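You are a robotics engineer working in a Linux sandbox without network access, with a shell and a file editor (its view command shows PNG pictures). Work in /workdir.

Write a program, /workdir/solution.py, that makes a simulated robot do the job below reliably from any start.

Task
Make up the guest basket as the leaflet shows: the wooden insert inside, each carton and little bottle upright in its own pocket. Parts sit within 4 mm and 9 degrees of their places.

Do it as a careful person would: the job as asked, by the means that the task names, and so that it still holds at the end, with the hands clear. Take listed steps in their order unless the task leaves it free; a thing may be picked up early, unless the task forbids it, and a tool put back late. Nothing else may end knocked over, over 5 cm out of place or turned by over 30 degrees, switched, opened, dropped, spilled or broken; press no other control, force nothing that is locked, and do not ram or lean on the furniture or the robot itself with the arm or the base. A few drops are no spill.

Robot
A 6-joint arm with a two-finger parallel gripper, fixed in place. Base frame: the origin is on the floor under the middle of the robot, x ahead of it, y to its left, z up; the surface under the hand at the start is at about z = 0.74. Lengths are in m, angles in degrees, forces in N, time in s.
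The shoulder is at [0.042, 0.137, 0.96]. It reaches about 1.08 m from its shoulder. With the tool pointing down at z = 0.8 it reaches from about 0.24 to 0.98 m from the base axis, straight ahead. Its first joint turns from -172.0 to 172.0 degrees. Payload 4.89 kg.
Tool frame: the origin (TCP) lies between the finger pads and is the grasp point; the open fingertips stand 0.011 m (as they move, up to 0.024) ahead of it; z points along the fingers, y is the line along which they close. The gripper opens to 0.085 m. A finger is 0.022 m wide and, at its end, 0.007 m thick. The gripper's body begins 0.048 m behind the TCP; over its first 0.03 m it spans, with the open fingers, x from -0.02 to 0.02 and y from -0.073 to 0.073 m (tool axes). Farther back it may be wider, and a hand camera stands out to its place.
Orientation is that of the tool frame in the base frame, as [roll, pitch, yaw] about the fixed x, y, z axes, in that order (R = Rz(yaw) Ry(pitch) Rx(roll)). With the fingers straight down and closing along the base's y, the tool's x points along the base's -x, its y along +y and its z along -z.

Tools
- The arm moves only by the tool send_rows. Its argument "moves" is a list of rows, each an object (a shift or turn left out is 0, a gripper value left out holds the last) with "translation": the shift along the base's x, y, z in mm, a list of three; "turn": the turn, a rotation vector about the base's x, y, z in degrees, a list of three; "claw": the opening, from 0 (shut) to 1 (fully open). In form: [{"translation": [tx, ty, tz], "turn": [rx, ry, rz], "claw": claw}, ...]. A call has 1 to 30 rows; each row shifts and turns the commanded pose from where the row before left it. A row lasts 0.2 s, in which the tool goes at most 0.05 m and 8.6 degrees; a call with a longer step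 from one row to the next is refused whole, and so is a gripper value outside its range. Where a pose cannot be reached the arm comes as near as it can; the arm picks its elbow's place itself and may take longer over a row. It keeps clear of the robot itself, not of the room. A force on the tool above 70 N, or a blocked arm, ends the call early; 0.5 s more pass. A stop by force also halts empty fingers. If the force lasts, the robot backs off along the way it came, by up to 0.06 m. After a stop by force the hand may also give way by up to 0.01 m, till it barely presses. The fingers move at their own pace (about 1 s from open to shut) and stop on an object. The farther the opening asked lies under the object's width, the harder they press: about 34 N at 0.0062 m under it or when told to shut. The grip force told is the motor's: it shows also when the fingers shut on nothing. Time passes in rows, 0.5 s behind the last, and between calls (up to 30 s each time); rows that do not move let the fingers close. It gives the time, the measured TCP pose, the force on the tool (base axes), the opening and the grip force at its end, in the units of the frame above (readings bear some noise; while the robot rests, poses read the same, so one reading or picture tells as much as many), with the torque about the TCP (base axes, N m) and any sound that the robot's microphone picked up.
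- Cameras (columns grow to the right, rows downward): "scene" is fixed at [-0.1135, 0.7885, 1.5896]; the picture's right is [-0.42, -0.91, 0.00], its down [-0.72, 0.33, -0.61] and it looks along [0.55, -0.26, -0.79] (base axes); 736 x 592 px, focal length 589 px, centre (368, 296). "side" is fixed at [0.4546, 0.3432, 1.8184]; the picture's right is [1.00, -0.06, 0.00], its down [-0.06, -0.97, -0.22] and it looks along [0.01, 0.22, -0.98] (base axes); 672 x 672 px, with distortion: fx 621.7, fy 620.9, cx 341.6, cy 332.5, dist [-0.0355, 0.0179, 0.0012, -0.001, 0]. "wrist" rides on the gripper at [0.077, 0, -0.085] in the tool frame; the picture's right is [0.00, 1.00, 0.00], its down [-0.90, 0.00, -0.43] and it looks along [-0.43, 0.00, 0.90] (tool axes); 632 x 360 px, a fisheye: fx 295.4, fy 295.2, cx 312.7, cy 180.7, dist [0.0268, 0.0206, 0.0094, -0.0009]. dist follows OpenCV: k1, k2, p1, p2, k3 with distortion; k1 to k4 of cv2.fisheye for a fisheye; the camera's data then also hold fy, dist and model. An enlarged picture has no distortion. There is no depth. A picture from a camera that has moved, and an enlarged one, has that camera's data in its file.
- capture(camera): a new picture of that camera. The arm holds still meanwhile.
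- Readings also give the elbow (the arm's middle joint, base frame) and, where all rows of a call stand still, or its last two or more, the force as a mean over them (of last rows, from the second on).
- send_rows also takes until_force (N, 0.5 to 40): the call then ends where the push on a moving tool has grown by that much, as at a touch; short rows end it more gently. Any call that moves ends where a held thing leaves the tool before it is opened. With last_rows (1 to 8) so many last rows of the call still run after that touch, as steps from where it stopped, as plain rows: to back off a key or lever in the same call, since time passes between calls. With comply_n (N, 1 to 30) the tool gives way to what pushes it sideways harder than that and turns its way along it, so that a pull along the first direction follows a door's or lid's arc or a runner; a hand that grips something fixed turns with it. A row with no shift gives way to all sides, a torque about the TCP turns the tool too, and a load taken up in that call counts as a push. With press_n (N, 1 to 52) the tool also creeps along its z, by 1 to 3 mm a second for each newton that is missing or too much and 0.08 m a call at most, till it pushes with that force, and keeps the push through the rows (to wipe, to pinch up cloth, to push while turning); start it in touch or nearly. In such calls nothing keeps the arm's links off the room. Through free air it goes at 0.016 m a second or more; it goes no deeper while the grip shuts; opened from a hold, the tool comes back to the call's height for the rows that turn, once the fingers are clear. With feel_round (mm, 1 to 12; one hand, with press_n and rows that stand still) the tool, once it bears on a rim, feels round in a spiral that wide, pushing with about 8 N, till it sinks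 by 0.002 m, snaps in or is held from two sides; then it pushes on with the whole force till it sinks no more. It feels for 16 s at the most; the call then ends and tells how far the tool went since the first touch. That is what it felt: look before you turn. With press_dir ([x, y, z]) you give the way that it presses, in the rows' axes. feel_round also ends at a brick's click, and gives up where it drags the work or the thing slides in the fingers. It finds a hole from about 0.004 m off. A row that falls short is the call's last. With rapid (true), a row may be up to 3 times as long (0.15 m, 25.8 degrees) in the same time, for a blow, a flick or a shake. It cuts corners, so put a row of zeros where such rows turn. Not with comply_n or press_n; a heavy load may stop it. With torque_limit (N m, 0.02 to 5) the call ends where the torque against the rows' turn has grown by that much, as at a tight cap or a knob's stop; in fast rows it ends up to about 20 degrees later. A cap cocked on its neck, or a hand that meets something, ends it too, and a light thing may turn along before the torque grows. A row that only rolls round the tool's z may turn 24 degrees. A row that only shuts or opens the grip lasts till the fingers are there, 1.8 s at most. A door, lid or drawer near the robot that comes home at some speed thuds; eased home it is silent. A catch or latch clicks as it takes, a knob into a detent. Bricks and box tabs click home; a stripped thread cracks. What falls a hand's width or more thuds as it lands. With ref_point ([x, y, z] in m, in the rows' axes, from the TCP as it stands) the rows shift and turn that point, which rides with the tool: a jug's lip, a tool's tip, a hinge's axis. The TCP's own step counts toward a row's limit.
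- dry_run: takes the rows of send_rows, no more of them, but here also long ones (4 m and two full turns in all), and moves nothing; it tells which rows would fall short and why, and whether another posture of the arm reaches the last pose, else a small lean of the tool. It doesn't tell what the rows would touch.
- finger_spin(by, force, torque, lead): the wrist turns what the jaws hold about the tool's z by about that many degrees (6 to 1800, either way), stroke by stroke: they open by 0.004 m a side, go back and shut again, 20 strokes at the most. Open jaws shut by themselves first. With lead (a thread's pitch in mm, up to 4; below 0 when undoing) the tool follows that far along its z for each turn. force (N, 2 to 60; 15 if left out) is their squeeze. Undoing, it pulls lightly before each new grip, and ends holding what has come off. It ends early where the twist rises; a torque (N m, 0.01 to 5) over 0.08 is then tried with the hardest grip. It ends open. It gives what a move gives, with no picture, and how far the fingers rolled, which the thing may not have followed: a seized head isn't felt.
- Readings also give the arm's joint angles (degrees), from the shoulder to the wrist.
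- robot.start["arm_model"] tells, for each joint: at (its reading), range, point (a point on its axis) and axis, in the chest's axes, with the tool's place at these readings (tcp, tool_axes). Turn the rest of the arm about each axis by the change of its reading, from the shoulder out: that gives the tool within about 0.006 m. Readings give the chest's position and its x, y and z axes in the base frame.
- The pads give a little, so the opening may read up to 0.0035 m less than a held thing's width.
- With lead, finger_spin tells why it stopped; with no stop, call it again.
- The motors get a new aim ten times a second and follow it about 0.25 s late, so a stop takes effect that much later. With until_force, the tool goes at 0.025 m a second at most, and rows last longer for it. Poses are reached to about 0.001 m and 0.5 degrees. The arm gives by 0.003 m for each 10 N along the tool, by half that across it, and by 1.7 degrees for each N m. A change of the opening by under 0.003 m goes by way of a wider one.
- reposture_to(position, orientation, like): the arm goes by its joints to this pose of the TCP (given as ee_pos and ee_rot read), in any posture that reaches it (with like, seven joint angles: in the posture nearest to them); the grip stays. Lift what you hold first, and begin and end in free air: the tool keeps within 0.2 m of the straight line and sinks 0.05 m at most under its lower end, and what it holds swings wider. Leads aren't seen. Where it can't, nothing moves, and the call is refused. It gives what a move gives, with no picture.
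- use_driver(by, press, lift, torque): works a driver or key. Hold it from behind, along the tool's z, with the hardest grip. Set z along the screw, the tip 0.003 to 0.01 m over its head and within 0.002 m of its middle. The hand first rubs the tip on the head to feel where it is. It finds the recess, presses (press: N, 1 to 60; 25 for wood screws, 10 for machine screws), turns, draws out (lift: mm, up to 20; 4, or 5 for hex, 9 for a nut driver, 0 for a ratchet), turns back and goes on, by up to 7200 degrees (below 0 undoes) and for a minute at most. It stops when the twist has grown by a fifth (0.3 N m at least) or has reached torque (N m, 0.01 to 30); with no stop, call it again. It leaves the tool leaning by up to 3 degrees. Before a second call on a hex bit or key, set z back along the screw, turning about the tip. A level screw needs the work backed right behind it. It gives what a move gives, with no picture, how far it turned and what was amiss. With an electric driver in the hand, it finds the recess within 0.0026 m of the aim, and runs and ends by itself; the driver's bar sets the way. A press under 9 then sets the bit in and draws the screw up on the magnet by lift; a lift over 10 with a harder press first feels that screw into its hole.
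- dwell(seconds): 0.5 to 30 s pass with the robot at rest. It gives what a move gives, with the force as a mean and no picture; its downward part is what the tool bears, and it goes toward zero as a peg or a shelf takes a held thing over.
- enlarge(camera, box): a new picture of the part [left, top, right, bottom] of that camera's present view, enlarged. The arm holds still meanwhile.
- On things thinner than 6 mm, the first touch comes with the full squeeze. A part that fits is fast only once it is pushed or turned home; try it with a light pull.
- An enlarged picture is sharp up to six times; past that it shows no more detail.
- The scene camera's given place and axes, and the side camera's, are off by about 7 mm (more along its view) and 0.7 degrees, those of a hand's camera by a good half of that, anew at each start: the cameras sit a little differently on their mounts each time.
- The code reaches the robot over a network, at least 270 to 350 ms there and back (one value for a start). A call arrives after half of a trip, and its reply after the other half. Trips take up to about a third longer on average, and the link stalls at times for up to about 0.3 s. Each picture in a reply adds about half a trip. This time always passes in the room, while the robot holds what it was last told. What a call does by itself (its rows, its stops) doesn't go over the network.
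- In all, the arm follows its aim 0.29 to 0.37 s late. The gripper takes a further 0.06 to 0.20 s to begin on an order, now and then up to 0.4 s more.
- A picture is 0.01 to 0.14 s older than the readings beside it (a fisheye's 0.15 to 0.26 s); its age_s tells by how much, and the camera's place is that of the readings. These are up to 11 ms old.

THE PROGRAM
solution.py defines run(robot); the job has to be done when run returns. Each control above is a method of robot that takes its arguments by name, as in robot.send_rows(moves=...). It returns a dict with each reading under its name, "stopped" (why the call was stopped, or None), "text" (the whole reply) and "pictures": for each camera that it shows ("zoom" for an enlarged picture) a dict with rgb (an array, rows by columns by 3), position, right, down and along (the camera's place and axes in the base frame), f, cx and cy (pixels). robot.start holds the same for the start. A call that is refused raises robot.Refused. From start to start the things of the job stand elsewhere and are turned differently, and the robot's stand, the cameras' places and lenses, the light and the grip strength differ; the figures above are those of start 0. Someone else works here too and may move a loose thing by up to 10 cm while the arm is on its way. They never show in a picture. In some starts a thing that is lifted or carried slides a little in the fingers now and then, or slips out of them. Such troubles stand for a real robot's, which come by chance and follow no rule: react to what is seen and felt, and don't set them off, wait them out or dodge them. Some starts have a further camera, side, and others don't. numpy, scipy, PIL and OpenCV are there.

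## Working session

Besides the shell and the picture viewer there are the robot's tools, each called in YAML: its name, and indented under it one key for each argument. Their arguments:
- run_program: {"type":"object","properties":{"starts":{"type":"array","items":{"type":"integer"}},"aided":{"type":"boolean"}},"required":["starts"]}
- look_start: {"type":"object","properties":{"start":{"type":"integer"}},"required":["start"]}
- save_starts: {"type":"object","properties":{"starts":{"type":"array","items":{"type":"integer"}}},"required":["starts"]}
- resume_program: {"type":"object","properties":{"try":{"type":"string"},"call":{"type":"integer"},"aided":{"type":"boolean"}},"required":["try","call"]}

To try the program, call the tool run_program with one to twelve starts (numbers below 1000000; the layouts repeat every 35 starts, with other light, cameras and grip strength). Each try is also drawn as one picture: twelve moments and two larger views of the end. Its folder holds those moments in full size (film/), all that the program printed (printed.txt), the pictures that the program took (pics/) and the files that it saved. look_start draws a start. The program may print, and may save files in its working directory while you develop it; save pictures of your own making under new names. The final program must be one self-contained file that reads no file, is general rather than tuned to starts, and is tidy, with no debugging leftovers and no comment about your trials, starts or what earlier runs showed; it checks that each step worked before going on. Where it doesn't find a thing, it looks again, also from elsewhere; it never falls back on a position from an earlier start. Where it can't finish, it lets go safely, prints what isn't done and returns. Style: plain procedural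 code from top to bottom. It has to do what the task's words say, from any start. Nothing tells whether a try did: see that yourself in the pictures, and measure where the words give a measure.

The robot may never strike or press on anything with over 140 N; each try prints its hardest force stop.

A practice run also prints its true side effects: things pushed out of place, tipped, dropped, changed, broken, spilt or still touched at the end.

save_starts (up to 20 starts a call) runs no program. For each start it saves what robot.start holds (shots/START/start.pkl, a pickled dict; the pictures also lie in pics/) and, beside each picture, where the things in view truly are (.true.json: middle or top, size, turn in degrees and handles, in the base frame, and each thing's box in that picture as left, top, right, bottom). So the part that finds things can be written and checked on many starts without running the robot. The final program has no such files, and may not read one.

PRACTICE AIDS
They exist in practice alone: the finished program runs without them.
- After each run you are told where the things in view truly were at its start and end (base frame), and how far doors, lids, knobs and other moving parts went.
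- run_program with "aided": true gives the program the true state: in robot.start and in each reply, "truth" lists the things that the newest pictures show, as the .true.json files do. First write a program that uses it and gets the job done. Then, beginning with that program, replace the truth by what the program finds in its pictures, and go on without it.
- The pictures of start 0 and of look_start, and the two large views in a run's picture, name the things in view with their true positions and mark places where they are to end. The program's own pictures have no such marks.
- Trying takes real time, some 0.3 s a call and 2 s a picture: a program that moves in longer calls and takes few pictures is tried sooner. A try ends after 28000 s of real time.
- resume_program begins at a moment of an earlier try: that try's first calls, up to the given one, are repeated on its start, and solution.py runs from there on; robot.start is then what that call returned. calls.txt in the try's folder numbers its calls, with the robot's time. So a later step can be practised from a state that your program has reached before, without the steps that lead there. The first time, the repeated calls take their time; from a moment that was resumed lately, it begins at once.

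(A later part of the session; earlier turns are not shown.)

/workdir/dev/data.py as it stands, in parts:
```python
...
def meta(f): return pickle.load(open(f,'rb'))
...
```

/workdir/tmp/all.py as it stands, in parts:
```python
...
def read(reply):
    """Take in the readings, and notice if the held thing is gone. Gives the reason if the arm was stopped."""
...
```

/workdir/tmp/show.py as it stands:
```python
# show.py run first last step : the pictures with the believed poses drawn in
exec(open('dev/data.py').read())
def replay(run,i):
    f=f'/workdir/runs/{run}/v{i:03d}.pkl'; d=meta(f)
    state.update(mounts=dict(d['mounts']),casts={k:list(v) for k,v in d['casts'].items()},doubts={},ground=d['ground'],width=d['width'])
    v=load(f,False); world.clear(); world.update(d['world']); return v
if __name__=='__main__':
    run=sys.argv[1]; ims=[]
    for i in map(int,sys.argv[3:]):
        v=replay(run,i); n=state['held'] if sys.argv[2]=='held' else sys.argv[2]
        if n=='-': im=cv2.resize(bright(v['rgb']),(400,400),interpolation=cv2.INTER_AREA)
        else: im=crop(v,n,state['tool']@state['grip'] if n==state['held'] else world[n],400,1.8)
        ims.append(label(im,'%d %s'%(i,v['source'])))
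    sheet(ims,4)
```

```bash
cd /workdir && sed -n '/next soap/,/next shower/p' runs/022_start45/log.txt | grep -v 'observe insert r 0.[78]' | grep -v 'STOP the push' | sed 's/  */ /g' | cut -c1-150 | head -120
```

```text
[257.7 135 32] next soap True 0
[257.7 135 33] plan soap home cost 3.7 tilt 0 w 17.8 30.8 at [-14. -0. 68.] back [ 0. 0. 30.]
[262.6 138 33] observe soap r 0.89 sh 1.00 change 0.1mm 0.4deg err [-0.3 0.2 -0.1] tilt 0.0/0 <take #62
[268.0 141 34] observe soap r 0.77 sh 1.00 change 0.2mm 0.4deg err [-0.1 0. -0.1] tilt 0.0/0 <take #64
[275.4 144 34] take soap True opening 18.1
[275.4 144 34] lower soap 21.1 222.96 0
[279.0 147 35] grip soap r 0.60 sh 0.69 (0.60) change 1.6mm 0.1deg err [-4.5 -3.2 6.1] tilt 0.1/12 <<<<< <measure_held #66
[279.0 147 35] lower soap 90.23 0.39 0
[286.7 152 36] grip soap r 0.64 sh 0.64 (0.59) change 7.1mm 5.2deg err [-1.3 -0.6 -0.3] tilt 5.3/12 <<<<< <measure_held #68
[286.7 152 36] lower soap 85.87 6.7 1
[293.8 156 36] grip soap r 0.81 sh 0.64 (0.81) change 0.2mm 0.1deg err [-1.1 -0.8 0.6] tilt 0.1/7 <<<<< <measure_held #70
[293.8 156 37] lower soap 28.72 0.34 1
[298.9 158 37] down [ 0.2 -0.6 19.5] True
[300.8 161 37] grip soap r 0.81 sh 0.64 (0.69) change 1.2mm 1.3deg err [-2.3 -1.2 2. ] tilt 1.3/7 <<<<< <measure_held #72
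[300.8 161 37] lower soap 50.09 2.39 2
[306.0 165 38] grip soap r 0.82 sh 0.64 (0.82) change 0.7mm 0.2deg err [-1.3 -0.5 0.9] tilt 0.1/8 <<<<< <measure_held #74
[306.0 165 38] lower soap 28.04 0.89 2
[311.0 167 38] down [ 1.1 1. 19.9] True
[312.9 170 39] grip soap r 0.79 sh 0.64 (0.69) change 1.2mm 1.7deg err [-3.1 -2.2 2.5] tilt 1.9/8 <<<<< <measure_held #76
[312.9 170 39] lower soap 49.58 2.89 3
[318.1 174 39] grip soap r 0.81 sh 0.67 (0.79) change 0.7mm 1.0deg err [-3. -2.6 2.5] tilt 1.1/9 <<<<< <measure_held #78
[318.1 174 40] lower soap 29.56 3.68 3
[321.9 177 40] grip soap r 0.69 sh 0.67 (0.69) change 0.1mm 0.0deg err [-3.3 -2.1 2.3] tilt 0.3/11 <<<<< <measure_held #80
[321.9 177 40] lower soap 91.42 0.55 3
[329.5 182 41] grip soap r 0.69 sh 0.67 (0.69) change 0.1mm 0.0deg err [-3.3 -1.7 2.2] tilt 0.3/11 <<<<< <measure_held #82
[329.5 182 41] lower soap 88.28 2.2 4
[337.1 187 42] grip soap r 0.69 sh 0.67 (0.69) change 0.1mm 0.0deg err [-3.3 -2.5 2.1] tilt 0.3/10 <<<<< <measure_held #84
[337.1 187 42] lower soap 88.19 1.86 5
[344.7 192 43] grip soap r 0.66 sh 0.67 (0.66) change 0.1mm 0.0deg err [-3.3 -1.8 2.2] tilt 0.3/10 <<<<< <measure_held #86
[344.7 192 43] lower soap 88.3 1.4 6
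[352.4 197 43] grip soap r 0.70 sh 0.67 (0.70) change 0.1mm 0.0deg err [-3.1 -1.9 2.3] tilt 0.4/10 <<<<< <measure_held #88
[352.4 197 44] lower soap 87.44 2.62 7
[360.1 200 47] lower soap 96.96 224.16 0
[366.8 203 48] grip soap r 0.71 sh 0.71 (0.46) change 7.6mm 10.5deg err [-0.1 2.3 -2.3] tilt 10.5/11 <<<<< <measure_held #90
[366.8 203 48] lower soap 97.2 11.92 0
[374.7 207 48] grip soap r 0.88 sh 0.75 (0.88) change 0.4mm 0.1deg err [ 0.4 1.5 -3.2] tilt 0.0/0 <<<<< <measure_held #92
[374.7 207 48] lower soap 10.93 1.14 0
[379.2 209 48] down [ 1.5 0.8 -2.4] False
[385.2 214 48] observe soap r 0.88 sh 1.00 change 1.6mm 0.1deg err [-0.5 -0.1 -0.1] tilt 0.0/0 <let_go #94
[394.0 219 49] observe basket r 0.84 sh 1.00 change 6.7mm 2.1deg err [ 0.4 -0.3 0. ] tilt 0.0/0 <inspect #97
[394.0 219 49] observe dental kit r 0.77 sh 0.79 change 1.0mm 0.2deg err [-0.1 0.5 0.4] tilt 90.0/90 <inspect #97
[394.0 219 49] observe shower cap r 0.93 sh 1.00 change 0.1mm 0.1deg err [-0.1 -0.1 -0.1] tilt 0.0/0 <inspect #97
[394.0 219 50] observe soap r 0.72 sh 1.00 change 0.1mm 0.3deg err [-0.5 0. -0.1] tilt 0.0/0 <inspect #97
[394.0 219 50] observe shampoo r 0.78 sh 0.85 change 0.7mm 0.0deg err [ 0.4 -0.8 0.5] tilt 0.0/0 <inspect #97
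[394.0 219 50] observe conditioner r 0.80 sh 0.71 change 0.3mm 0.0deg err [ 0.1 -0. 0.5] tilt 0.0/0 <inspect #97
[394.0 219 50] observe bath gel r 0.84 sh 0.71 change 0.2mm 0.0deg err [-0.3 0.3 0.5] tilt 0.0/0 <inspect #97
[394.0 219 50] observe lotion r 0.79 sh 0.71 change 0.4mm 0.0deg err [0.4 0.3 0.5] tilt 0.0/0 <inspect #97
[394.0 219 50] next soap True 1
[394.0 219 51] plan soap home cost 3.4 tilt 0 w 17.8 30.8 at [-14. 0. 57.2] back [ 0. 0. 30.]
[402.7 222 51] observe soap r 0.88 sh 1.00 change 0.2mm 0.3deg err [-0.6 0.1 -0.1] tilt 0.0/0 <take #99
[407.9 225 52] observe soap r 0.89 sh 1.00 change 0.3mm 0.0deg err [-0.4 0.2 -0.1] tilt 0.0/0 <take #101
[415.2 228 52] take soap True opening 17.9
[415.2 228 52] lower soap 20.5 219.99 0
[419.0 229 52] !! SLID soap [-3.9 -0.1 7.9]
[419.0 231 52] grip soap r 0.58 sh 0.57 (0.29) change 10.5mm 7.4deg err [-2.2 -1.1 -2.2] tilt 7.0/15 <<<<< <measure_held #103
[419.0 231 53] lower soap 83.09 6.97 0
[427.1 236 53] grip soap r 0.77 sh 0.57 (0.77) change 0.1mm 0.0deg err [-1.8 -1.7 -1.7] tilt 0.3/9 <<<<< <measure_held #105
[427.1 236 54] lower soap 83.42 2.39 1
[433.7 238 54] !! SLID soap [ 2.1 -0.3 -1.2]
[433.7 240 54] grip soap r 0.88 sh 0.57 (0.88) change 0.4mm 0.0deg err [ 0.1 -0.8 -3.2] tilt 0.2/12 <<<<< <measure_held #107
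[433.7 240 54] lower soap 28.93 0.64 1
[439.2 242 54] down [ 0.4 0.3 13.5] True
[441.1 245 55] grip soap r 0.87 sh 0.57 (0.87) change 0.5mm 0.0deg err [-0.2 0.3 -3. ] tilt 0.3/12 <<<<< <measure_held #109
[441.1 245 55] lower soap 43.1 1.79 2
[446.1 249 55] grip soap r 0.88 sh 0.57 (0.88) change 0.5mm 0.0deg err [-0.4 -0.4 -3.3] tilt 0.2/12 <<<<< <measure_held #111
[446.1 249 56] lower soap 28.84 2.27 2
[450.9 251 56] down [ 1.4 -0.6 22.8] True
[452.9 252 56] !! MOVED insert [2. 2. 0.] tilt 0 hand at [-22.3 -3. 86.4]
[452.9 254 56] grip soap r 0.86 sh 0.57 (0.86) change 0.5mm 0.0deg err [-0.8 -0.3 -2.6] tilt 0.2/12 <<<<< <measure_held #113
[452.9 254 57] lower soap 50.46 2.02 3
[459.2 259 57] grip soap r 0.87 sh 0.57 (0.87) change 0.5mm 0.0deg err [-0.3 0.1 -2.9] tilt 0.3/12 <<<<< <measure_held #115
[459.2 259 57] lower soap 79.19 1.35 4
[465.7 263 58] grip soap r 0.87 sh 0.57 (0.87) change 0.4mm 0.0deg err [-0.2 0.3 -2.7] tilt 0.2/12 <<<<< <measure_held #117
[465.7 263 58] lower soap 28.39 0.92 4
[471.1 265 58] down [ 1. -1.4 13.5] True
[473.0 268 59] grip soap r 0.88 sh 0.57 (0.88) change 0.5mm 0.0deg err [-0.2 -0.2 -2.8] tilt 0.1/12 <<<<< <measure_held #119
[473.0 268 59] lower soap 43.27 1.4 5
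[477.9 272 59] grip soap r 0.88 sh 0.57 (0.88) change 0.4mm 0.0deg err [-0.3 0.2 -3.2] tilt 0.1/12 <<<<< <measure_held #121
[477.9 272 60] lower soap 27.87 2.22 5
[483.4 274 60] down [ 0.2 1. 13.4] True
[485.3 277 60] grip soap r 0.87 sh 0.57 (0.87) change 0.4mm 0.0deg err [-0.2 0.1 -3. ] tilt 0.1/12 <<<<< <measure_held #123
[485.3 277 60] lower soap 41.09 0.9 6
[490.3 281 61] grip soap r 0.88 sh 0.57 (0.88) change 0.4mm 0.0deg err [-0.2 0.4 -3.2] tilt 0.3/12 <<<<< <measure_held #125
[490.3 281 61] lower soap 27.94 1.22 6
[495.7 283 61] down [ 1. 0.6 13.2] True
[497.7 286 61] grip soap r 0.86 sh 0.53 (0.85) change 1.4mm 0.2deg err [-1.1 0.1 -2.1] tilt 0.3/12 <<<<< <measure_held #127
[497.7 286 62] lower soap 43.0 1.51 7
[502.7 290 62] grip soap r 0.88 sh 0.57 (0.88) change 0.1mm 0.0deg err [-0.6 -0.3 -2. ] tilt 0.2/12 <<<<< <measure_held #129
[502.7 290 62] lower soap 29.12 1.73 7
[508.1 292 62] down [-0.6 -0.4 14.2] True
[510.0 293 66] lower soap 51.52 221.81 0
[517.2 294 66] !! SLID soap [-1.7 0.5 2. ]
[517.2 296 66] grip soap r 0.64 sh 0.70 (0.35) change 2.2mm 17.1deg err [0.3 0.3 0.2] tilt 17.1/17 <measure_held #131
[517.2 296 66] lower soap 103.46 17.12 0
[520.6 299 67] grip soap r 0.86 sh 0.70 (0.86) change 0.1mm 0.1deg err [ 0.4 0.6 -0.7] tilt 0.3/0 <measure_held #133
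[520.6 299 67] lower soap 101.44 0.7 0
[528.1 303 67] grip soap r 0.89 sh 0.70 (0.89) change 0.2mm 0.1deg err [-0.8 -0.2 -0.4] tilt 0.3/0 <measure_held #135
[528.1 303 67] lower soap 8.67 0.99 0
[532.6 305 67] down [0.4 0.1 0.2] True
[538.0 310 67] observe soap r 0.88 sh 1.00 change 0.6mm 0.2deg err [-0.4 0.3 -0.1] tilt 0.0/0 <let_go #137
[548.4 315 69] observe basket r 0.84 sh 1.00 change 16.4mm 4.9deg err [ 0.1 -0.1 0. ] tilt 0.0/0 <inspect #140
[548.4 315 69] observe insert r 0.18 sh 0.85 change 4.1mm 0.7deg err [11.1 6.9 0. ] tilt 0.0/0 <<<<< <inspect #140
[548.4 315 69] observe comb r 0.91 sh 1.00 change 0.9mm 0.1deg err [ 0.6 -1.1 -0.1] tilt 90.0/90 <inspect #140
[548.4 315 69] observe dental kit r 0.90 sh 1.00 change 1.1mm 0.3deg err [-0.3 -0.6 0.4] tilt 90.0/90 <inspect #140
[548.4 315 69] observe shower cap r 0.92 sh 1.00 change 0.4mm 0.1deg err [-0. -0.5 -0.1] tilt 0.0/0 <inspect #140
[548.4 315 69] observe soap r 0.76 sh 1.00 change 0.7mm 0.2deg err [-0.3 -0.3 -0.1] tilt 0.0/0 <inspect #140
[548.4 315 70] observe shampoo r 0.22 sh 1.00 change 1.1mm 0.0deg err [10.3 9.4 0.5] tilt 0.0/0 <<<<< <inspect #140
[548.4 315 70] observe conditioner r 0.23 sh 1.00 change 1.2mm 0.0deg err [9.2 6.6 0.5] tilt 0.0/0 <<<<< <inspect #140
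[548.4 315 70] observe bath gel r 0.25 sh 1.00 change 2.1mm 0.0deg err [9.6 5.2 0.5] tilt 0.0/0 <<<<< <inspect #140
[548.4 315 71] observe lotion r 0.28 sh 0.82 change 2.4mm 0.0deg err [16.2 6.2 0.5] tilt 0.0/0 <<<<< <inspect #140
[558.3 320 71] observe basket r 0.84 sh 1.00 change 0.2mm 0.3deg err [-0. 0.1 0. ] tilt 0.0/0 <inspect #143
[558.3 320 72] observe insert r 0.17 sh 0.88 change 3.1mm 1.8deg err [12.1 8.7 0. ] tilt 0.0/0 <<<<< <inspect #143
[558.3 320 72] observe comb r 0.86 sh 1.00 change 0.5mm 0.2deg err [ 0.1 -0.8 -0.1] tilt 90.0/90 <inspect #143
[558.3 320 72] observe dental kit r 0.91 sh 1.00 change 0.5mm 0.0deg err [-0.8 -0.5 0.4] tilt 90.0/90 <inspect #143
[558.3 320 72] observe shower cap r 0.88 sh 1.00 change 0.4mm 0.3deg err [-0.2 -0.2 -0.1] tilt 0.0/0 <inspect #143
[558.3 320 72] observe soap r 0.70 sh 1.00 change 0.3mm 0.0deg err [-0.2 0. -0.1] tilt 0.0/0 <inspect #143
[558.3 320 72] next insert True 1
[582.1 332 75] observe insert r 0.67 sh 0.91 change 0.5mm 0.1deg err [ 0.2 -0.3 0. ] tilt 0.0/0 <gauge #150
[582.1 332 75] observe basket r 0.82 sh 0.72 change 0.1mm 0.1deg err [0. 0.1 0. ] tilt 0.0/0 <gauge #150
[582.1 332 75] gauge [-0.2 -0.2 -0.1] [-0.3 0. 0. ] (2.2678559759227634, 179.10802437794777)
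```

```bash
cd /workdir && export OMP_NUM_THREADS=1 OPENBLAS_NUM_THREADS=1 && timeout 200 python3 tmp/show.py 022_start45 held 65 67 69 71 77 89 91 102 104 106 128 129
```

```text
(no output)
```

View /workdir/tmp/a.jpg

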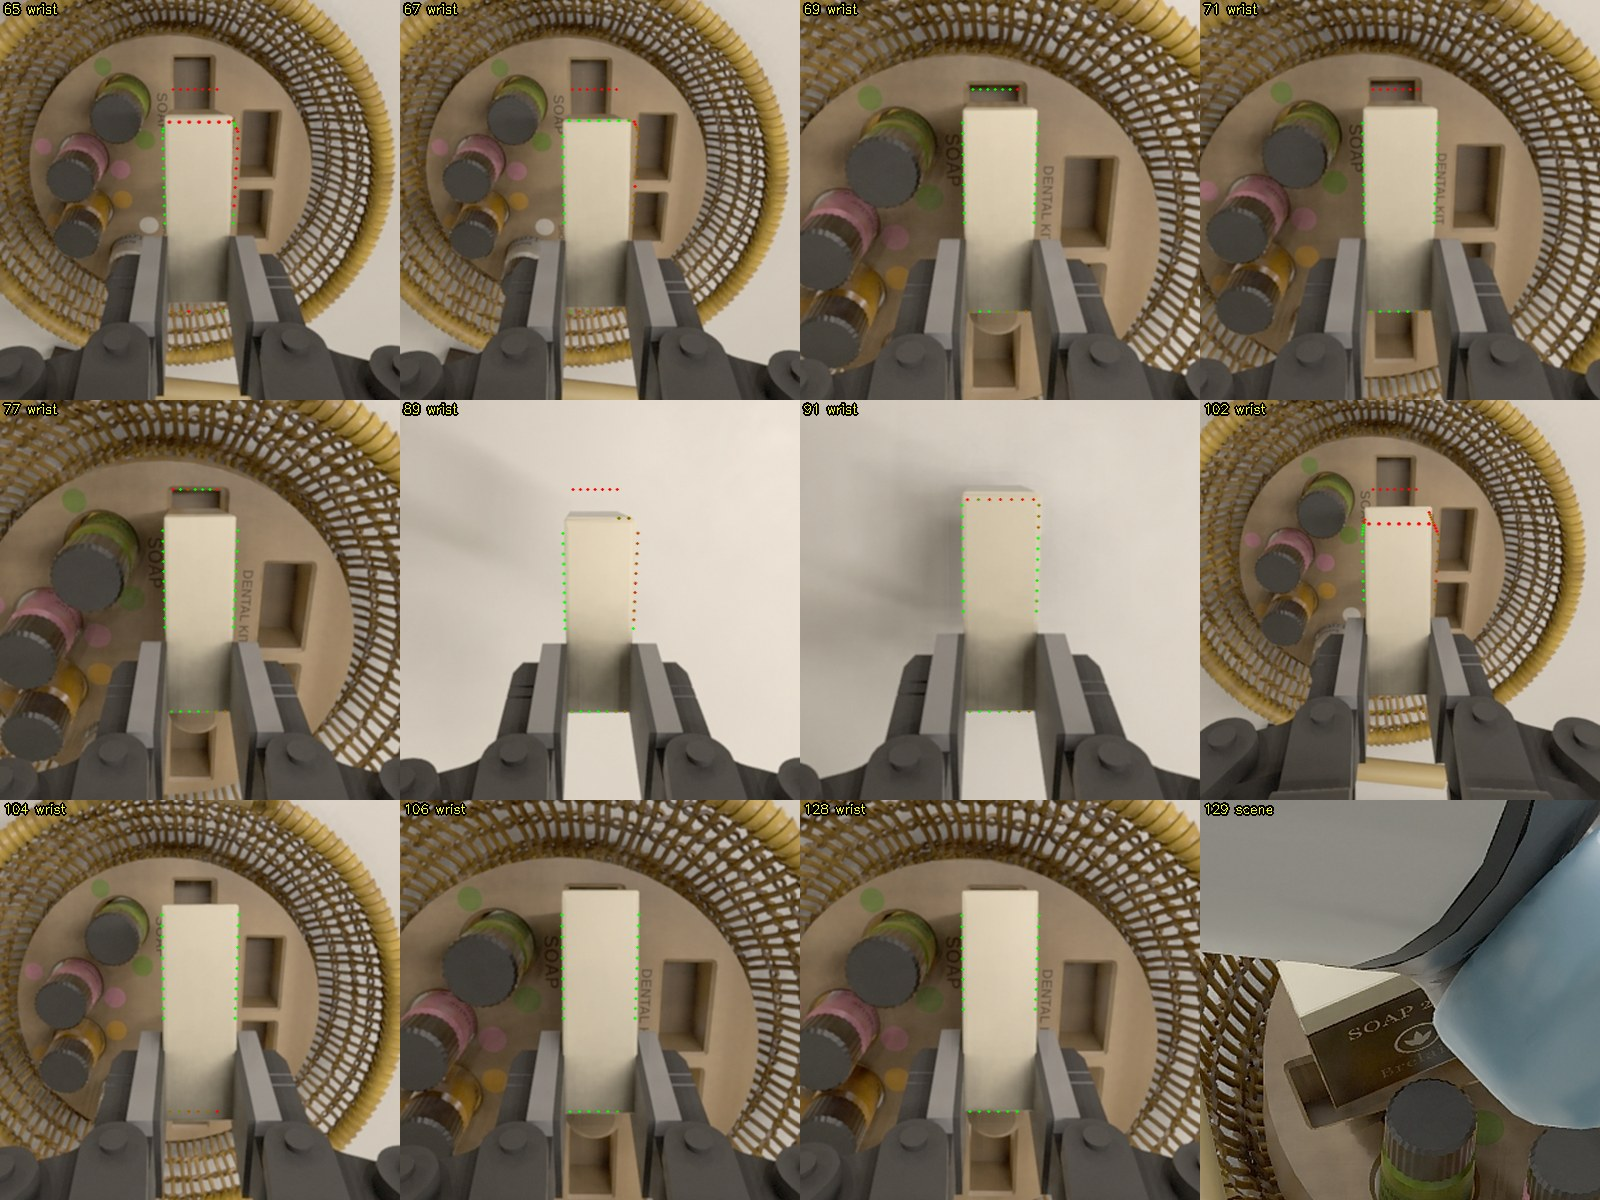

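```bash
cd /workdir && sed -n '/next soap/,/next shower/p' runs/022_start45/log.txt | grep -E 'STOP|observe insert|HEARD|!!' | sed 's/  */ /g' | cut -c1-170 | sed -n 1,75p; sed -n 288,298p runs/022_start45/calls.txt | cut -c1-260
```

```text
[279.0 147 35] observe insert r 0.85 sh 0.70 change 0.2mm 0.0deg err [-0.3 -0.4 0. ] tilt 0.0/0 <measure_held #66
[286.7 152 36] observe insert r 0.84 sh 0.71 change 0.1mm 0.0deg err [-0.3 -0.3 0. ] tilt 0.0/0 <measure_held #68
[293.8 156 37] observe insert r 0.80 sh 0.65 change 0.1mm 0.1deg err [-0.2 -0.2 0. ] tilt 0.0/0 <measure_held #70
[300.8 161 37] observe insert r 0.80 sh 0.67 change 0.3mm 0.2deg err [0. 0.5 0. ] tilt 0.0/0 <measure_held #72
[306.0 165 38] observe insert r 0.80 sh 0.65 change 1.6mm 0.5deg err [0.3 0.5 0. ] tilt 0.0/0 <measure_held #74
[312.9 170 39] observe insert r 0.80 sh 0.67 change 1.3mm 0.7deg err [ 0. -0.5 0. ] tilt 0.0/0 <measure_held #76
[318.1 174 40] observe insert r 0.81 sh 0.67 change 2.2mm 0.7deg err [0.5 0.2 0. ] tilt 0.0/0 <measure_held #78
[321.9 177 40] observe insert r 0.84 sh 0.70 change 1.3mm 0.4deg err [0.4 0.2 0. ] tilt 0.0/0 <measure_held #80
[329.5 182 41] observe insert r 0.84 sh 0.70 change 0.3mm 0.0deg err [ 0.3 -0.1 0. ] tilt 0.0/0 <measure_held #82
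[337.1 187 42] observe insert r 0.83 sh 0.70 change 0.1mm 0.0deg err [ 0.2 -0.1 0. ] tilt 0.0/0 <measure_held #84
[344.7 192 43] observe insert r 0.83 sh 0.69 change 0.1mm 0.0deg err [0.3 0. 0. ] tilt 0.0/0 <measure_held #86
[352.4 197 44] observe insert r 0.82 sh 0.68 change 2.0mm 0.5deg err [-0.4 0.5 0. ] tilt 0.0/0 <measure_held #88
[394.0 219 49] observe insert r 0.84 sh 0.81 change 6.7mm 2.1deg err [-0.3 0.3 0. ] tilt 0.0/0 <inspect #97
[419.0 229 52] !! SLID soap [-3.9 -0.1 7.9]
[419.0 231 53] observe insert r 0.82 sh 0.68 change 0.2mm 0.0deg err [-0.3 0.5 0. ] tilt 0.0/0 <measure_held #103
[427.1 236 54] observe insert r 0.80 sh 0.71 change 1.9mm 0.6deg err [ 0. -0.2 0. ] tilt 0.0/0 <measure_held #105
[433.7 238 54] !! SLID soap [ 2.1 -0.3 -1.2]
[433.7 240 54] observe insert r 0.79 sh 0.62 change 0.9mm 0.2deg err [-0.3 0.4 0. ] tilt 0.0/0 <measure_held #107
[441.1 245 55] observe insert r 0.80 sh 0.67 change 1.1mm 0.4deg err [-0.6 0.2 0. ] tilt 0.0/0 <measure_held #109
[446.1 249 56] observe insert r 0.79 sh 0.61 change 0.9mm 0.1deg err [0.3 0.4 0. ] tilt 0.0/0 <measure_held #111
[452.9 252 56] !! MOVED insert [2. 2. 0.] tilt 0 hand at [-22.3 -3. 86.4]
[452.9 254 57] observe insert r 0.80 sh 0.65 change 2.5mm 0.7deg err [ 0.3 -0.1 0. ] tilt 0.0/0 <measure_held #113
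[459.2 259 57] observe insert r 0.81 sh 0.69 change 0.2mm 0.0deg err [ 0.1 -0.1 0. ] tilt 0.0/0 <measure_held #115
[465.7 263 58] observe insert r 0.79 sh 0.62 change 1.1mm 0.1deg err [0.1 0.6 0. ] tilt 0.0/0 <measure_held #117
[473.0 268 59] observe insert r 0.79 sh 0.65 change 1.3mm 0.4deg err [-0.7 -0. 0. ] tilt 0.0/0 <measure_held #119
[477.9 272 60] observe insert r 0.78 sh 0.61 change 1.2mm 0.3deg err [ 0.2 -0.1 0. ] tilt 0.0/0 <measure_held #121
[485.3 277 60] observe insert r 0.78 sh 0.66 change 1.3mm 0.4deg err [0.2 0.6 0. ] tilt 0.0/0 <measure_held #123
[490.3 281 61] observe insert r 0.77 sh 0.61 change 1.5mm 0.4deg err [0.6 0.2 0. ] tilt 0.0/0 <measure_held #125
[497.7 286 62] observe insert r 0.78 sh 0.62 change 1.7mm 0.6deg err [0.1 0. 0. ] tilt 0.0/0 <measure_held #127
[502.7 290 62] observe insert r 0.78 sh 0.58 change 1.9mm 0.6deg err [0.6 0.2 0. ] tilt 0.0/0 <measure_held #129
[517.2 294 66] !! SLID soap [-1.7 0.5 2. ]
[548.4 315 69] observe insert r 0.18 sh 0.85 change 4.1mm 0.7deg err [11.1 6.9 0. ] tilt 0.0/0 <<<<< <inspect #140
[558.3 320 72] observe insert r 0.17 sh 0.88 change 3.1mm 1.8deg err [12.1 8.7 0. ] tilt 0.0/0 <<<<< <inspect #143
[567.9 325 74] observe insert r 0.70 sh 0.92 err [ 0.4 -0.7 0. ] tilt 0.0/0 <search #146
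[582.1 332 75] observe insert r 0.67 sh 0.91 change 0.5mm 0.1deg err [ 0.2 -0.3 0. ] tilt 0.0/0 <gauge #150
[670.0 377 88] observe insert r 0.83 sh 0.68 change 0.3mm 0.0deg err [ 0.4 -0.1 0. ] tilt 0.0/0 <measure_held #175
[676.6 381 88] observe insert r 0.80 sh 0.60 change 0.2mm 0.1deg err [0.3 0. 0. ] tilt 0.0/0 <measure_held #177
[684.8 387 89] observe insert r 0.83 sh 0.68 change 0.7mm 0.0deg err [0. 0.1 0. ] tilt 0.0/0 <measure_held #179
[690.0 391 90] observe insert r 0.80 sh 0.60 change 0.0mm 0.2deg err [0. 0.1 0. ] tilt 0.0/0 <measure_held #181
[702.2 398 90] observe insert r 0.82 sh 0.74 change 0.2mm 0.2deg err [-0.2 0.1 0. ] tilt 0.0/0 <let_go #183
[860.2 484 130] plan soap STOP [203. 583.6 740. ] cost 33.0 tilt 15 w 18.8 25.8 at [20.8 0. 67.1] back [ 0. 0. 30.]
[886.0 487 135] plan comb STOP [570. 391.4 747.9] cost 16.6 tilt 0 w 30.7 43.7 at [ 0. 17.6 169.7] back [ 0. 0. 30.]
[982.3 532 142] !! MOVED comb [-4. -2. 0.] tilt 0 hand at [ 17.1 -10.9 121.7]
[992.6 540 143] observe insert r 0.79 sh 0.80 change 0.3mm 0.1deg err [ 0.2 -0.2 0. ] tilt 0.0/0 <inspect #247
288 502.7 s send_rows
289 503.0 s enlarge
290 503.5 s enlarge
291 505.6 s send_rows
292 508.1 s send_rows
293 510.0 s send_rows
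294 517.2 s send_rows
295 517.5 s enlarge
296 518.0 s enlarge
297 520.6 s send_rows
298 521.0 s enlarge
```

```bash
cd /workdir && export OMP_NUM_THREADS=1 OPENBLAS_NUM_THREADS=1 && cat > tmp/t1.py <<'E'
exec(open('tmp/show.py').read().split("if __name__")[0])
run=sys.argv[1]; last=None
for i in range(int(sys.argv[2]),int(sys.argv[3])):
    d=meta(f'runs/{run}/v{i:03d}.pkl'); T=d['truth']
    print(i,round(d['clock']),d['source'][0],d['tool'][:3,3].round(0),*[(n[:3],(np.array(T[n]['centre'])*1000).round(0).tolist(),T[n]['yaw'],T[n]['tilt']) for n in sys.argv[4:]], (d['world']['basket'][:2,3]).round(0))
E
timeout 100 python3 tmp/t1.py 022_start45 64 142 basket insert | awk 'NR%2==0'
```

```text
65 279 w [371. 433. 908.] ('bas', [397.0, 441.0, 784.0], -139.0, 0) ('ins', [398.0, 441.0, 778.0], 40.0, 0) [397. 441.]
67 287 w [371. 434. 910.] ('bas', [397.0, 441.0, 784.0], -139.0, 0) ('ins', [398.0, 441.0, 778.0], 40.0, 0) [397. 441.]
69 294 w [371. 434. 851.] ('bas', [397.0, 441.0, 784.0], -139.0, 0) ('ins', [398.0, 441.0, 778.0], 40.0, 0) [397. 441.]
71 301 w [371. 433. 872.] ('bas', [397.0, 441.0, 784.0], -139.0, 0) ('ins', [398.0, 440.0, 778.0], 41.0, 0) [397. 441.]
73 306 w [371. 434. 850.] ('bas', [397.0, 441.0, 784.0], -139.0, 0) ('ins', [399.0, 441.0, 778.0], 40.0, 0) [397. 441.]
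75 313 w [373. 435. 871.] ('bas', [398.0, 442.0, 784.0], -139.0, 0) ('ins', [400.0, 442.0, 778.0], 39.0, 0) [397. 441.]
77 318 w [373. 436. 851.] ('bas', [399.0, 443.0, 784.0], -140.0, 0) ('ins', [401.0, 444.0, 778.0], 39.0, 0) [397. 441.]
79 322 w [375. 438. 913.] ('bas', [400.0, 444.0, 784.0], -140.0, 0) ('ins', [402.0, 445.0, 778.0], 38.0, 0) [397. 441.]
81 330 w [377. 438. 910.] ('bas', [400.0, 444.0, 784.0], -140.0, 0) ('ins', [402.0, 445.0, 778.0], 38.0, 0) [397. 441.]
83 337 w [374. 440. 910.] ('bas', [400.0, 444.0, 784.0], -140.0, 0) ('ins', [402.0, 445.0, 778.0], 38.0, 0) [397. 441.]
85 345 w [374. 440. 910.] ('bas', [400.0, 444.0, 784.0], -140.0, 0) ('ins', [402.0, 445.0, 778.0], 38.0, 0) [397. 441.]
87 352 w [374. 438. 909.] ('bas', [401.0, 446.0, 784.0], -141.0, 0) ('ins', [404.0, 446.0, 778.0], 38.0, 0) [397. 441.]
89 367 w [208. 599. 914.] ('bas', [401.0, 446.0, 784.0], -141.0, 0) ('ins', [404.0, 446.0, 778.0], 38.0, 0) [397. 441.]
91 375 w [207. 603. 826.] ('bas', [401.0, 446.0, 784.0], -141.0, 0) ('ins', [404.0, 446.0, 778.0], 38.0, 0) [397. 441.]
93 385 w [207. 602. 912.] ('bas', [401.0, 446.0, 784.0], -141.0, 0) ('ins', [404.0, 446.0, 778.0], 38.0, 0) [397. 441.]
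95 390 w [ 386.  453. 1152.] ('bas', [401.0, 446.0, 784.0], -141.0, 0) ('ins', [404.0, 446.0, 778.0], 38.0, 0) [397. 441.]
97 394 s [ 363.  534. 1139.] ('bas', [401.0, 446.0, 784.0], -141.0, 0) ('ins', [404.0, 446.0, 778.0], 38.0, 0) [397. 441.]
99 403 s [209. 596. 893.] ('bas', [401.0, 446.0, 784.0], -141.0, 0) ('ins', [404.0, 446.0, 778.0], 38.0, 0) [401. 446.]
101 408 s [209. 598. 827.] ('bas', [401.0, 446.0, 784.0], -141.0, 0) ('ins', [404.0, 446.0, 778.0], 38.0, 0) [401. 446.]
103 419 s [378. 440. 899.] ('bas', [401.0, 446.0, 784.0], -141.0, 0) ('ins', [404.0, 446.0, 778.0], 38.0, 0) [401. 446.]
105 427 s [380. 442. 898.] ('bas', [403.0, 447.0, 784.0], -142.0, 0) ('ins', [405.0, 448.0, 778.0], 37.0, 0) [401. 446.]
107 434 s [380. 445. 843.] ('bas', [403.0, 448.0, 784.0], -142.0, 0) ('ins', [406.0, 448.0, 778.0], 37.0, 0) [401. 446.]
109 441 s [380. 447. 857.] ('bas', [404.0, 448.0, 784.0], -142.0, 0) ('ins', [407.0, 449.0, 778.0], 37.0, 0) [401. 446.]
111 446 s [382. 444. 843.] ('bas', [405.0, 449.0, 784.0], -142.0, 0) ('ins', [407.0, 449.0, 778.0], 36.0, 0) [401. 446.]
113 453 s [385. 446. 864.] ('bas', [407.0, 450.0, 784.0], -143.0, 0) ('ins', [409.0, 451.0, 778.0], 36.0, 0) [401. 446.]
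115 459 s [383. 448. 893.] ('bas', [407.0, 450.0, 784.0], -143.0, 0) ('ins', [409.0, 451.0, 778.0], 36.0, 0) [401. 446.]
117 466 s [384. 448. 842.] ('bas', [408.0, 451.0, 784.0], -143.0, 0) ('ins', [410.0, 451.0, 778.0], 36.0, 0) [401. 446.]
119 473 s [386. 448. 857.] ('bas', [409.0, 451.0, 784.0], -144.0, 0) ('ins', [412.0, 452.0, 778.0], 35.0, 0) [401. 446.]
121 478 s [385. 449. 842.] ('bas', [410.0, 452.0, 784.0], -144.0, 0) ('ins', [412.0, 453.0, 778.0], 35.0, 0) [401. 446.]
123 485 s [388. 451. 855.] ('bas', [411.0, 453.0, 784.0], -144.0, 0) ('ins', [413.0, 453.0, 778.0], 34.0, 0) [401. 446.]
125 490 s [389. 452. 842.] ('bas', [412.0, 454.0, 784.0], -145.0, 0) ('ins', [414.0, 454.0, 778.0], 34.0, 0) [401. 446.]
127 498 s [390. 453. 856.] ('bas', [414.0, 454.0, 784.0], -145.0, 0) ('ins', [416.0, 455.0, 778.0], 33.0, 0) [401. 446.]
129 503 s [392. 453. 842.] ('bas', [415.0, 455.0, 784.0], -146.0, 0) ('ins', [417.0, 456.0, 778.0], 33.0, 0) [401. 446.]
131 517 s [206. 603. 907.] ('bas', [415.0, 455.0, 784.0], -146.0, 0) ('ins', [417.0, 456.0, 778.0], 33.0, 0) [401. 446.]
133 521 s [209. 611. 899.] ('bas', [415.0, 455.0, 784.0], -146.0, 0) ('ins', [417.0, 456.0, 778.0], 33.0, 0) [401. 446.]
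135 528 s [209. 611. 806.] ('bas', [415.0, 455.0, 784.0], -146.0, 0) ('ins', [417.0, 456.0, 778.0], 33.0, 0) [401. 446.]
137 538 s [211. 608. 898.] ('bas', [415.0, 455.0, 784.0], -146.0, 0) ('ins', [417.0, 456.0, 778.0], 33.0, 0) [401. 446.]
139 548 w [ 417.  452. 1152.] ('bas', [415.0, 455.0, 784.0], -146.0, 0) ('ins', [417.0, 456.0, 778.0], 33.0, 0) [401. 446.]
141 554 w [ 462.  390. 1141.] ('bas', [415.0, 455.0, 784.0], -146.0, 0) ('ins', [417.0, 456.0, 778.0], 33.0, 0) [415. 455.]
```

```bash
cd /workdir && sed -n '/next comb/,$p' runs/022_start51/log.txt | grep -v 'observe' | sed 's/  */ /g' | cut -c1-150 | head -70; export OMP_NUM_THREADS=1 OPENBLAS_NUM_THREADS=1 && timeout 200 python3 tmp/show.py 022_start51 held 95 96 97 98 126 127 128 129
```

```text
[407.2 205 47] next comb True 0
[407.2 205 49] plan comb home cost 14.3 tilt 30 w 30.7 43.7 at [ 0. 22. 168.4] back [ 0. 0. 30.]
[432.1 214 50] take comb True opening 30.6
[432.1 214 50] lower comb 28.28 381.56 0
[437.8 215 51] !! SLID comb [-1.6 -0.2 4.9]
[437.8 217 51] grip comb r 0.85 sh 0.71 (0.85) change 1.4mm 0.3deg err [ 1.7 -1.5 1. ] tilt 3.6/5 <<<<< <measure_held #96
[437.8 217 51] lower comb 91.32 1.98 0
[444.9 221 52] grip comb r 0.81 sh 0.69 (0.81) change 1.0mm 0.2deg err [ 1.9 -2.5 0.7] tilt 3.4/5 <<<<< <measure_held #98
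[444.9 221 52] lower comb 29.0 2.32 0
[450.4 223 52] down [-0. 0.1 22.2] True
[452.4 226 53] grip comb r 0.86 sh 0.71 (0.86) change 1.2mm 0.2deg err [ 1.6 -2.4 0.3] tilt 3.5/5 <<<<< <measure_held #100
[452.4 226 53] lower comb 49.58 0.99 1
[458.0 230 53] grip comb r 0.83 sh 0.70 (0.83) change 1.0mm 0.2deg err [ 2.4 -1.9 0.3] tilt 3.3/5 <<<<< <measure_held #102
[458.0 230 54] lower comb 29.58 0.88 1
[463.3 232 54] down [-0.6 -0.4 22.3] True
[465.3 235 54] grip comb r 0.84 sh 0.71 (0.84) change 1.2mm 0.2deg err [ 2.2 -2.2 0.4] tilt 3.3/5 <<<<< <measure_held #104
[476.1 240 58] lower comb 240.28 350.13 2
[486.3 243 59] grip comb r 0.90 sh 0.71 (0.90) change 1.5mm 0.3deg err [ 1.3 -1.5 0.5] tilt 3.7/5 <measure_held #109
[486.3 243 59] lower comb 92.87 1.28 2
[493.4 247 59] grip comb r 0.84 sh 0.69 (0.84) change 1.2mm 0.2deg err [ 2. -1.5 0.1] tilt 3.5/5 <<<<< <measure_held #111
[493.4 247 60] lower comb 29.38 1.12 2
[498.5 249 60] down [-0.1 0.2 22.2] True
[500.6 252 60] grip comb r 0.85 sh 0.71 (0.85) change 1.3mm 0.2deg err [ 1.7 -1.9 1.1] tilt 3.6/5 <<<<< <measure_held #113
[500.6 252 61] lower comb 50.4 1.38 3
[506.1 256 61] grip comb r 0.86 sh 0.71 (0.86) change 1.2mm 0.2deg err [ 1.8 -1.8 0.6] tilt 3.5/5 <<<<< <measure_held #115
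[506.1 256 61] lower comb 29.96 0.46 3
[511.4 258 61] down [ 0.2 0.1 22.4] True
[513.5 261 62] grip comb r 0.86 sh 0.71 (0.86) change 1.3mm 0.2deg err [ 1.5 -2.2 0.2] tilt 3.7/5 <<<<< <measure_held #117
[513.5 261 62] lower comb 50.52 1.19 4
[519.1 265 63] grip comb r 0.86 sh 0.69 (0.86) change 1.2mm 0.2deg err [ 1.9 -2.3 0.8] tilt 3.2/4 <<<<< <measure_held #119
[519.1 265 63] lower comb 29.06 1.48 4
[524.2 267 63] down [ 1.1 1.1 22.3] True
[526.2 270 64] grip comb r 0.86 sh 0.71 (0.86) change 1.3mm 0.2deg err [ 1.7 -1.6 0.3] tilt 3.2/4 <measure_held #121
[526.2 270 64] lower comb 50.59 0.97 5
[531.9 274 64] grip comb r 0.86 sh 0.69 (0.86) change 1.2mm 0.2deg err [ 1.9 -2.2 0.3] tilt 3.6/5 <<<<< <measure_held #123
[531.9 274 65] lower comb 28.6 0.8 5
[537.1 276 65] down [ 0.1 -0.6 22.2] True
[539.2 279 65] grip comb r 0.84 sh 0.71 (0.84) change 1.3mm 0.2deg err [ 1.2 -1.7 1. ] tilt 3.6/5 <measure_held #125
[539.2 279 66] lower comb 51.3 0.41 6
[545.0 283 66] grip comb r 0.84 sh 0.70 (0.84) change 1.1mm 0.1deg err [ 2.2 -2. 0.5] tilt 3.5/5 <<<<< <measure_held #127
[545.0 283 66] lower comb 29.79 1.17 6
[550.3 285 66] down [-1.6 1.1 22.3] True
[552.3 288 67] grip comb r 0.84 sh 0.74 (0.84) change 4.0mm 3.6deg err [ 0.1 -0.1 -0.3] tilt 5.0/5 <measure_held #129
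[552.3 288 67] lower comb 50.17 10.88 7
[558.1 292 68] grip comb r 0.89 sh 0.72 (0.89) change 0.1mm 0.1deg err [-0.1 0.3 0.4] tilt 3.6/4 <measure_held #131
[558.1 292 68] lower comb 29.74 1.14 7
[563.3 294 68] down [ 2.1 -1.4 22.3] True
[565.4 295 70] lower comb 54.1 161.49 0
[575.1 296 71] !! SLID comb [-81.5 11.7 138.7]
[575.1 296 71] HEARD thud
[576.3 297 71] STOP stopped in row 2: the held thing left the tool; the commanded pose is now the measured one [-0.8, 0.8, 0.1]
[576.3 297 71] !! DROPPED comb [294.1 748.6 934.7]
[576.3 297 71] !! TRAVEL failed in lower [279.6 736. 862.6]
[587.3 302 73] next comb True 1
[598.4 307 75] next comb True 1.5
[598.4 307 77] plan comb home cost 9.5 tilt 45 w 30.7 43.7 at [ -0. 18. 187.7] back [ 0. 0. 30.]
[622.4 316 78] take comb True opening 31.0
[622.4 316 78] lower comb 28.88 148.62 0
[633.9 318 78] !! SLID comb [-3.6 -0.3 5.3]
[633.9 320 79] grip comb r 0.80 sh 0.86 (0.38) change 7.9mm 5.3deg err [-0. -0.8 0.3] tilt 6.1/6 <measure_held #143
[633.9 320 79] lower comb 89.95 13.34 0
[641.2 324 80] grip comb r 0.89 sh 0.75 (0.89) change 0.1mm 0.0deg err [-0.4 -0.1 0.6] tilt 3.3/3 <measure_held #145
[641.2 324 80] lower comb 28.92 2.26 0
[648.3 326 80] down [-1.5 0.9 0.4] True
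[651.7 328 80] !! MOVED comb [-3. -3. -1.] tilt 0 hand at [ 17.9 -7.6 124.1]
[663.0 336 83] END {'insert': [0.5, 180.0], 'shampoo': [1.3, 0.0], 'conditioner': [0.4, 0.0], 'bath gel': [0.4, 0.0], 'lotion': [0.4, 0.0], 'soap': [1
```

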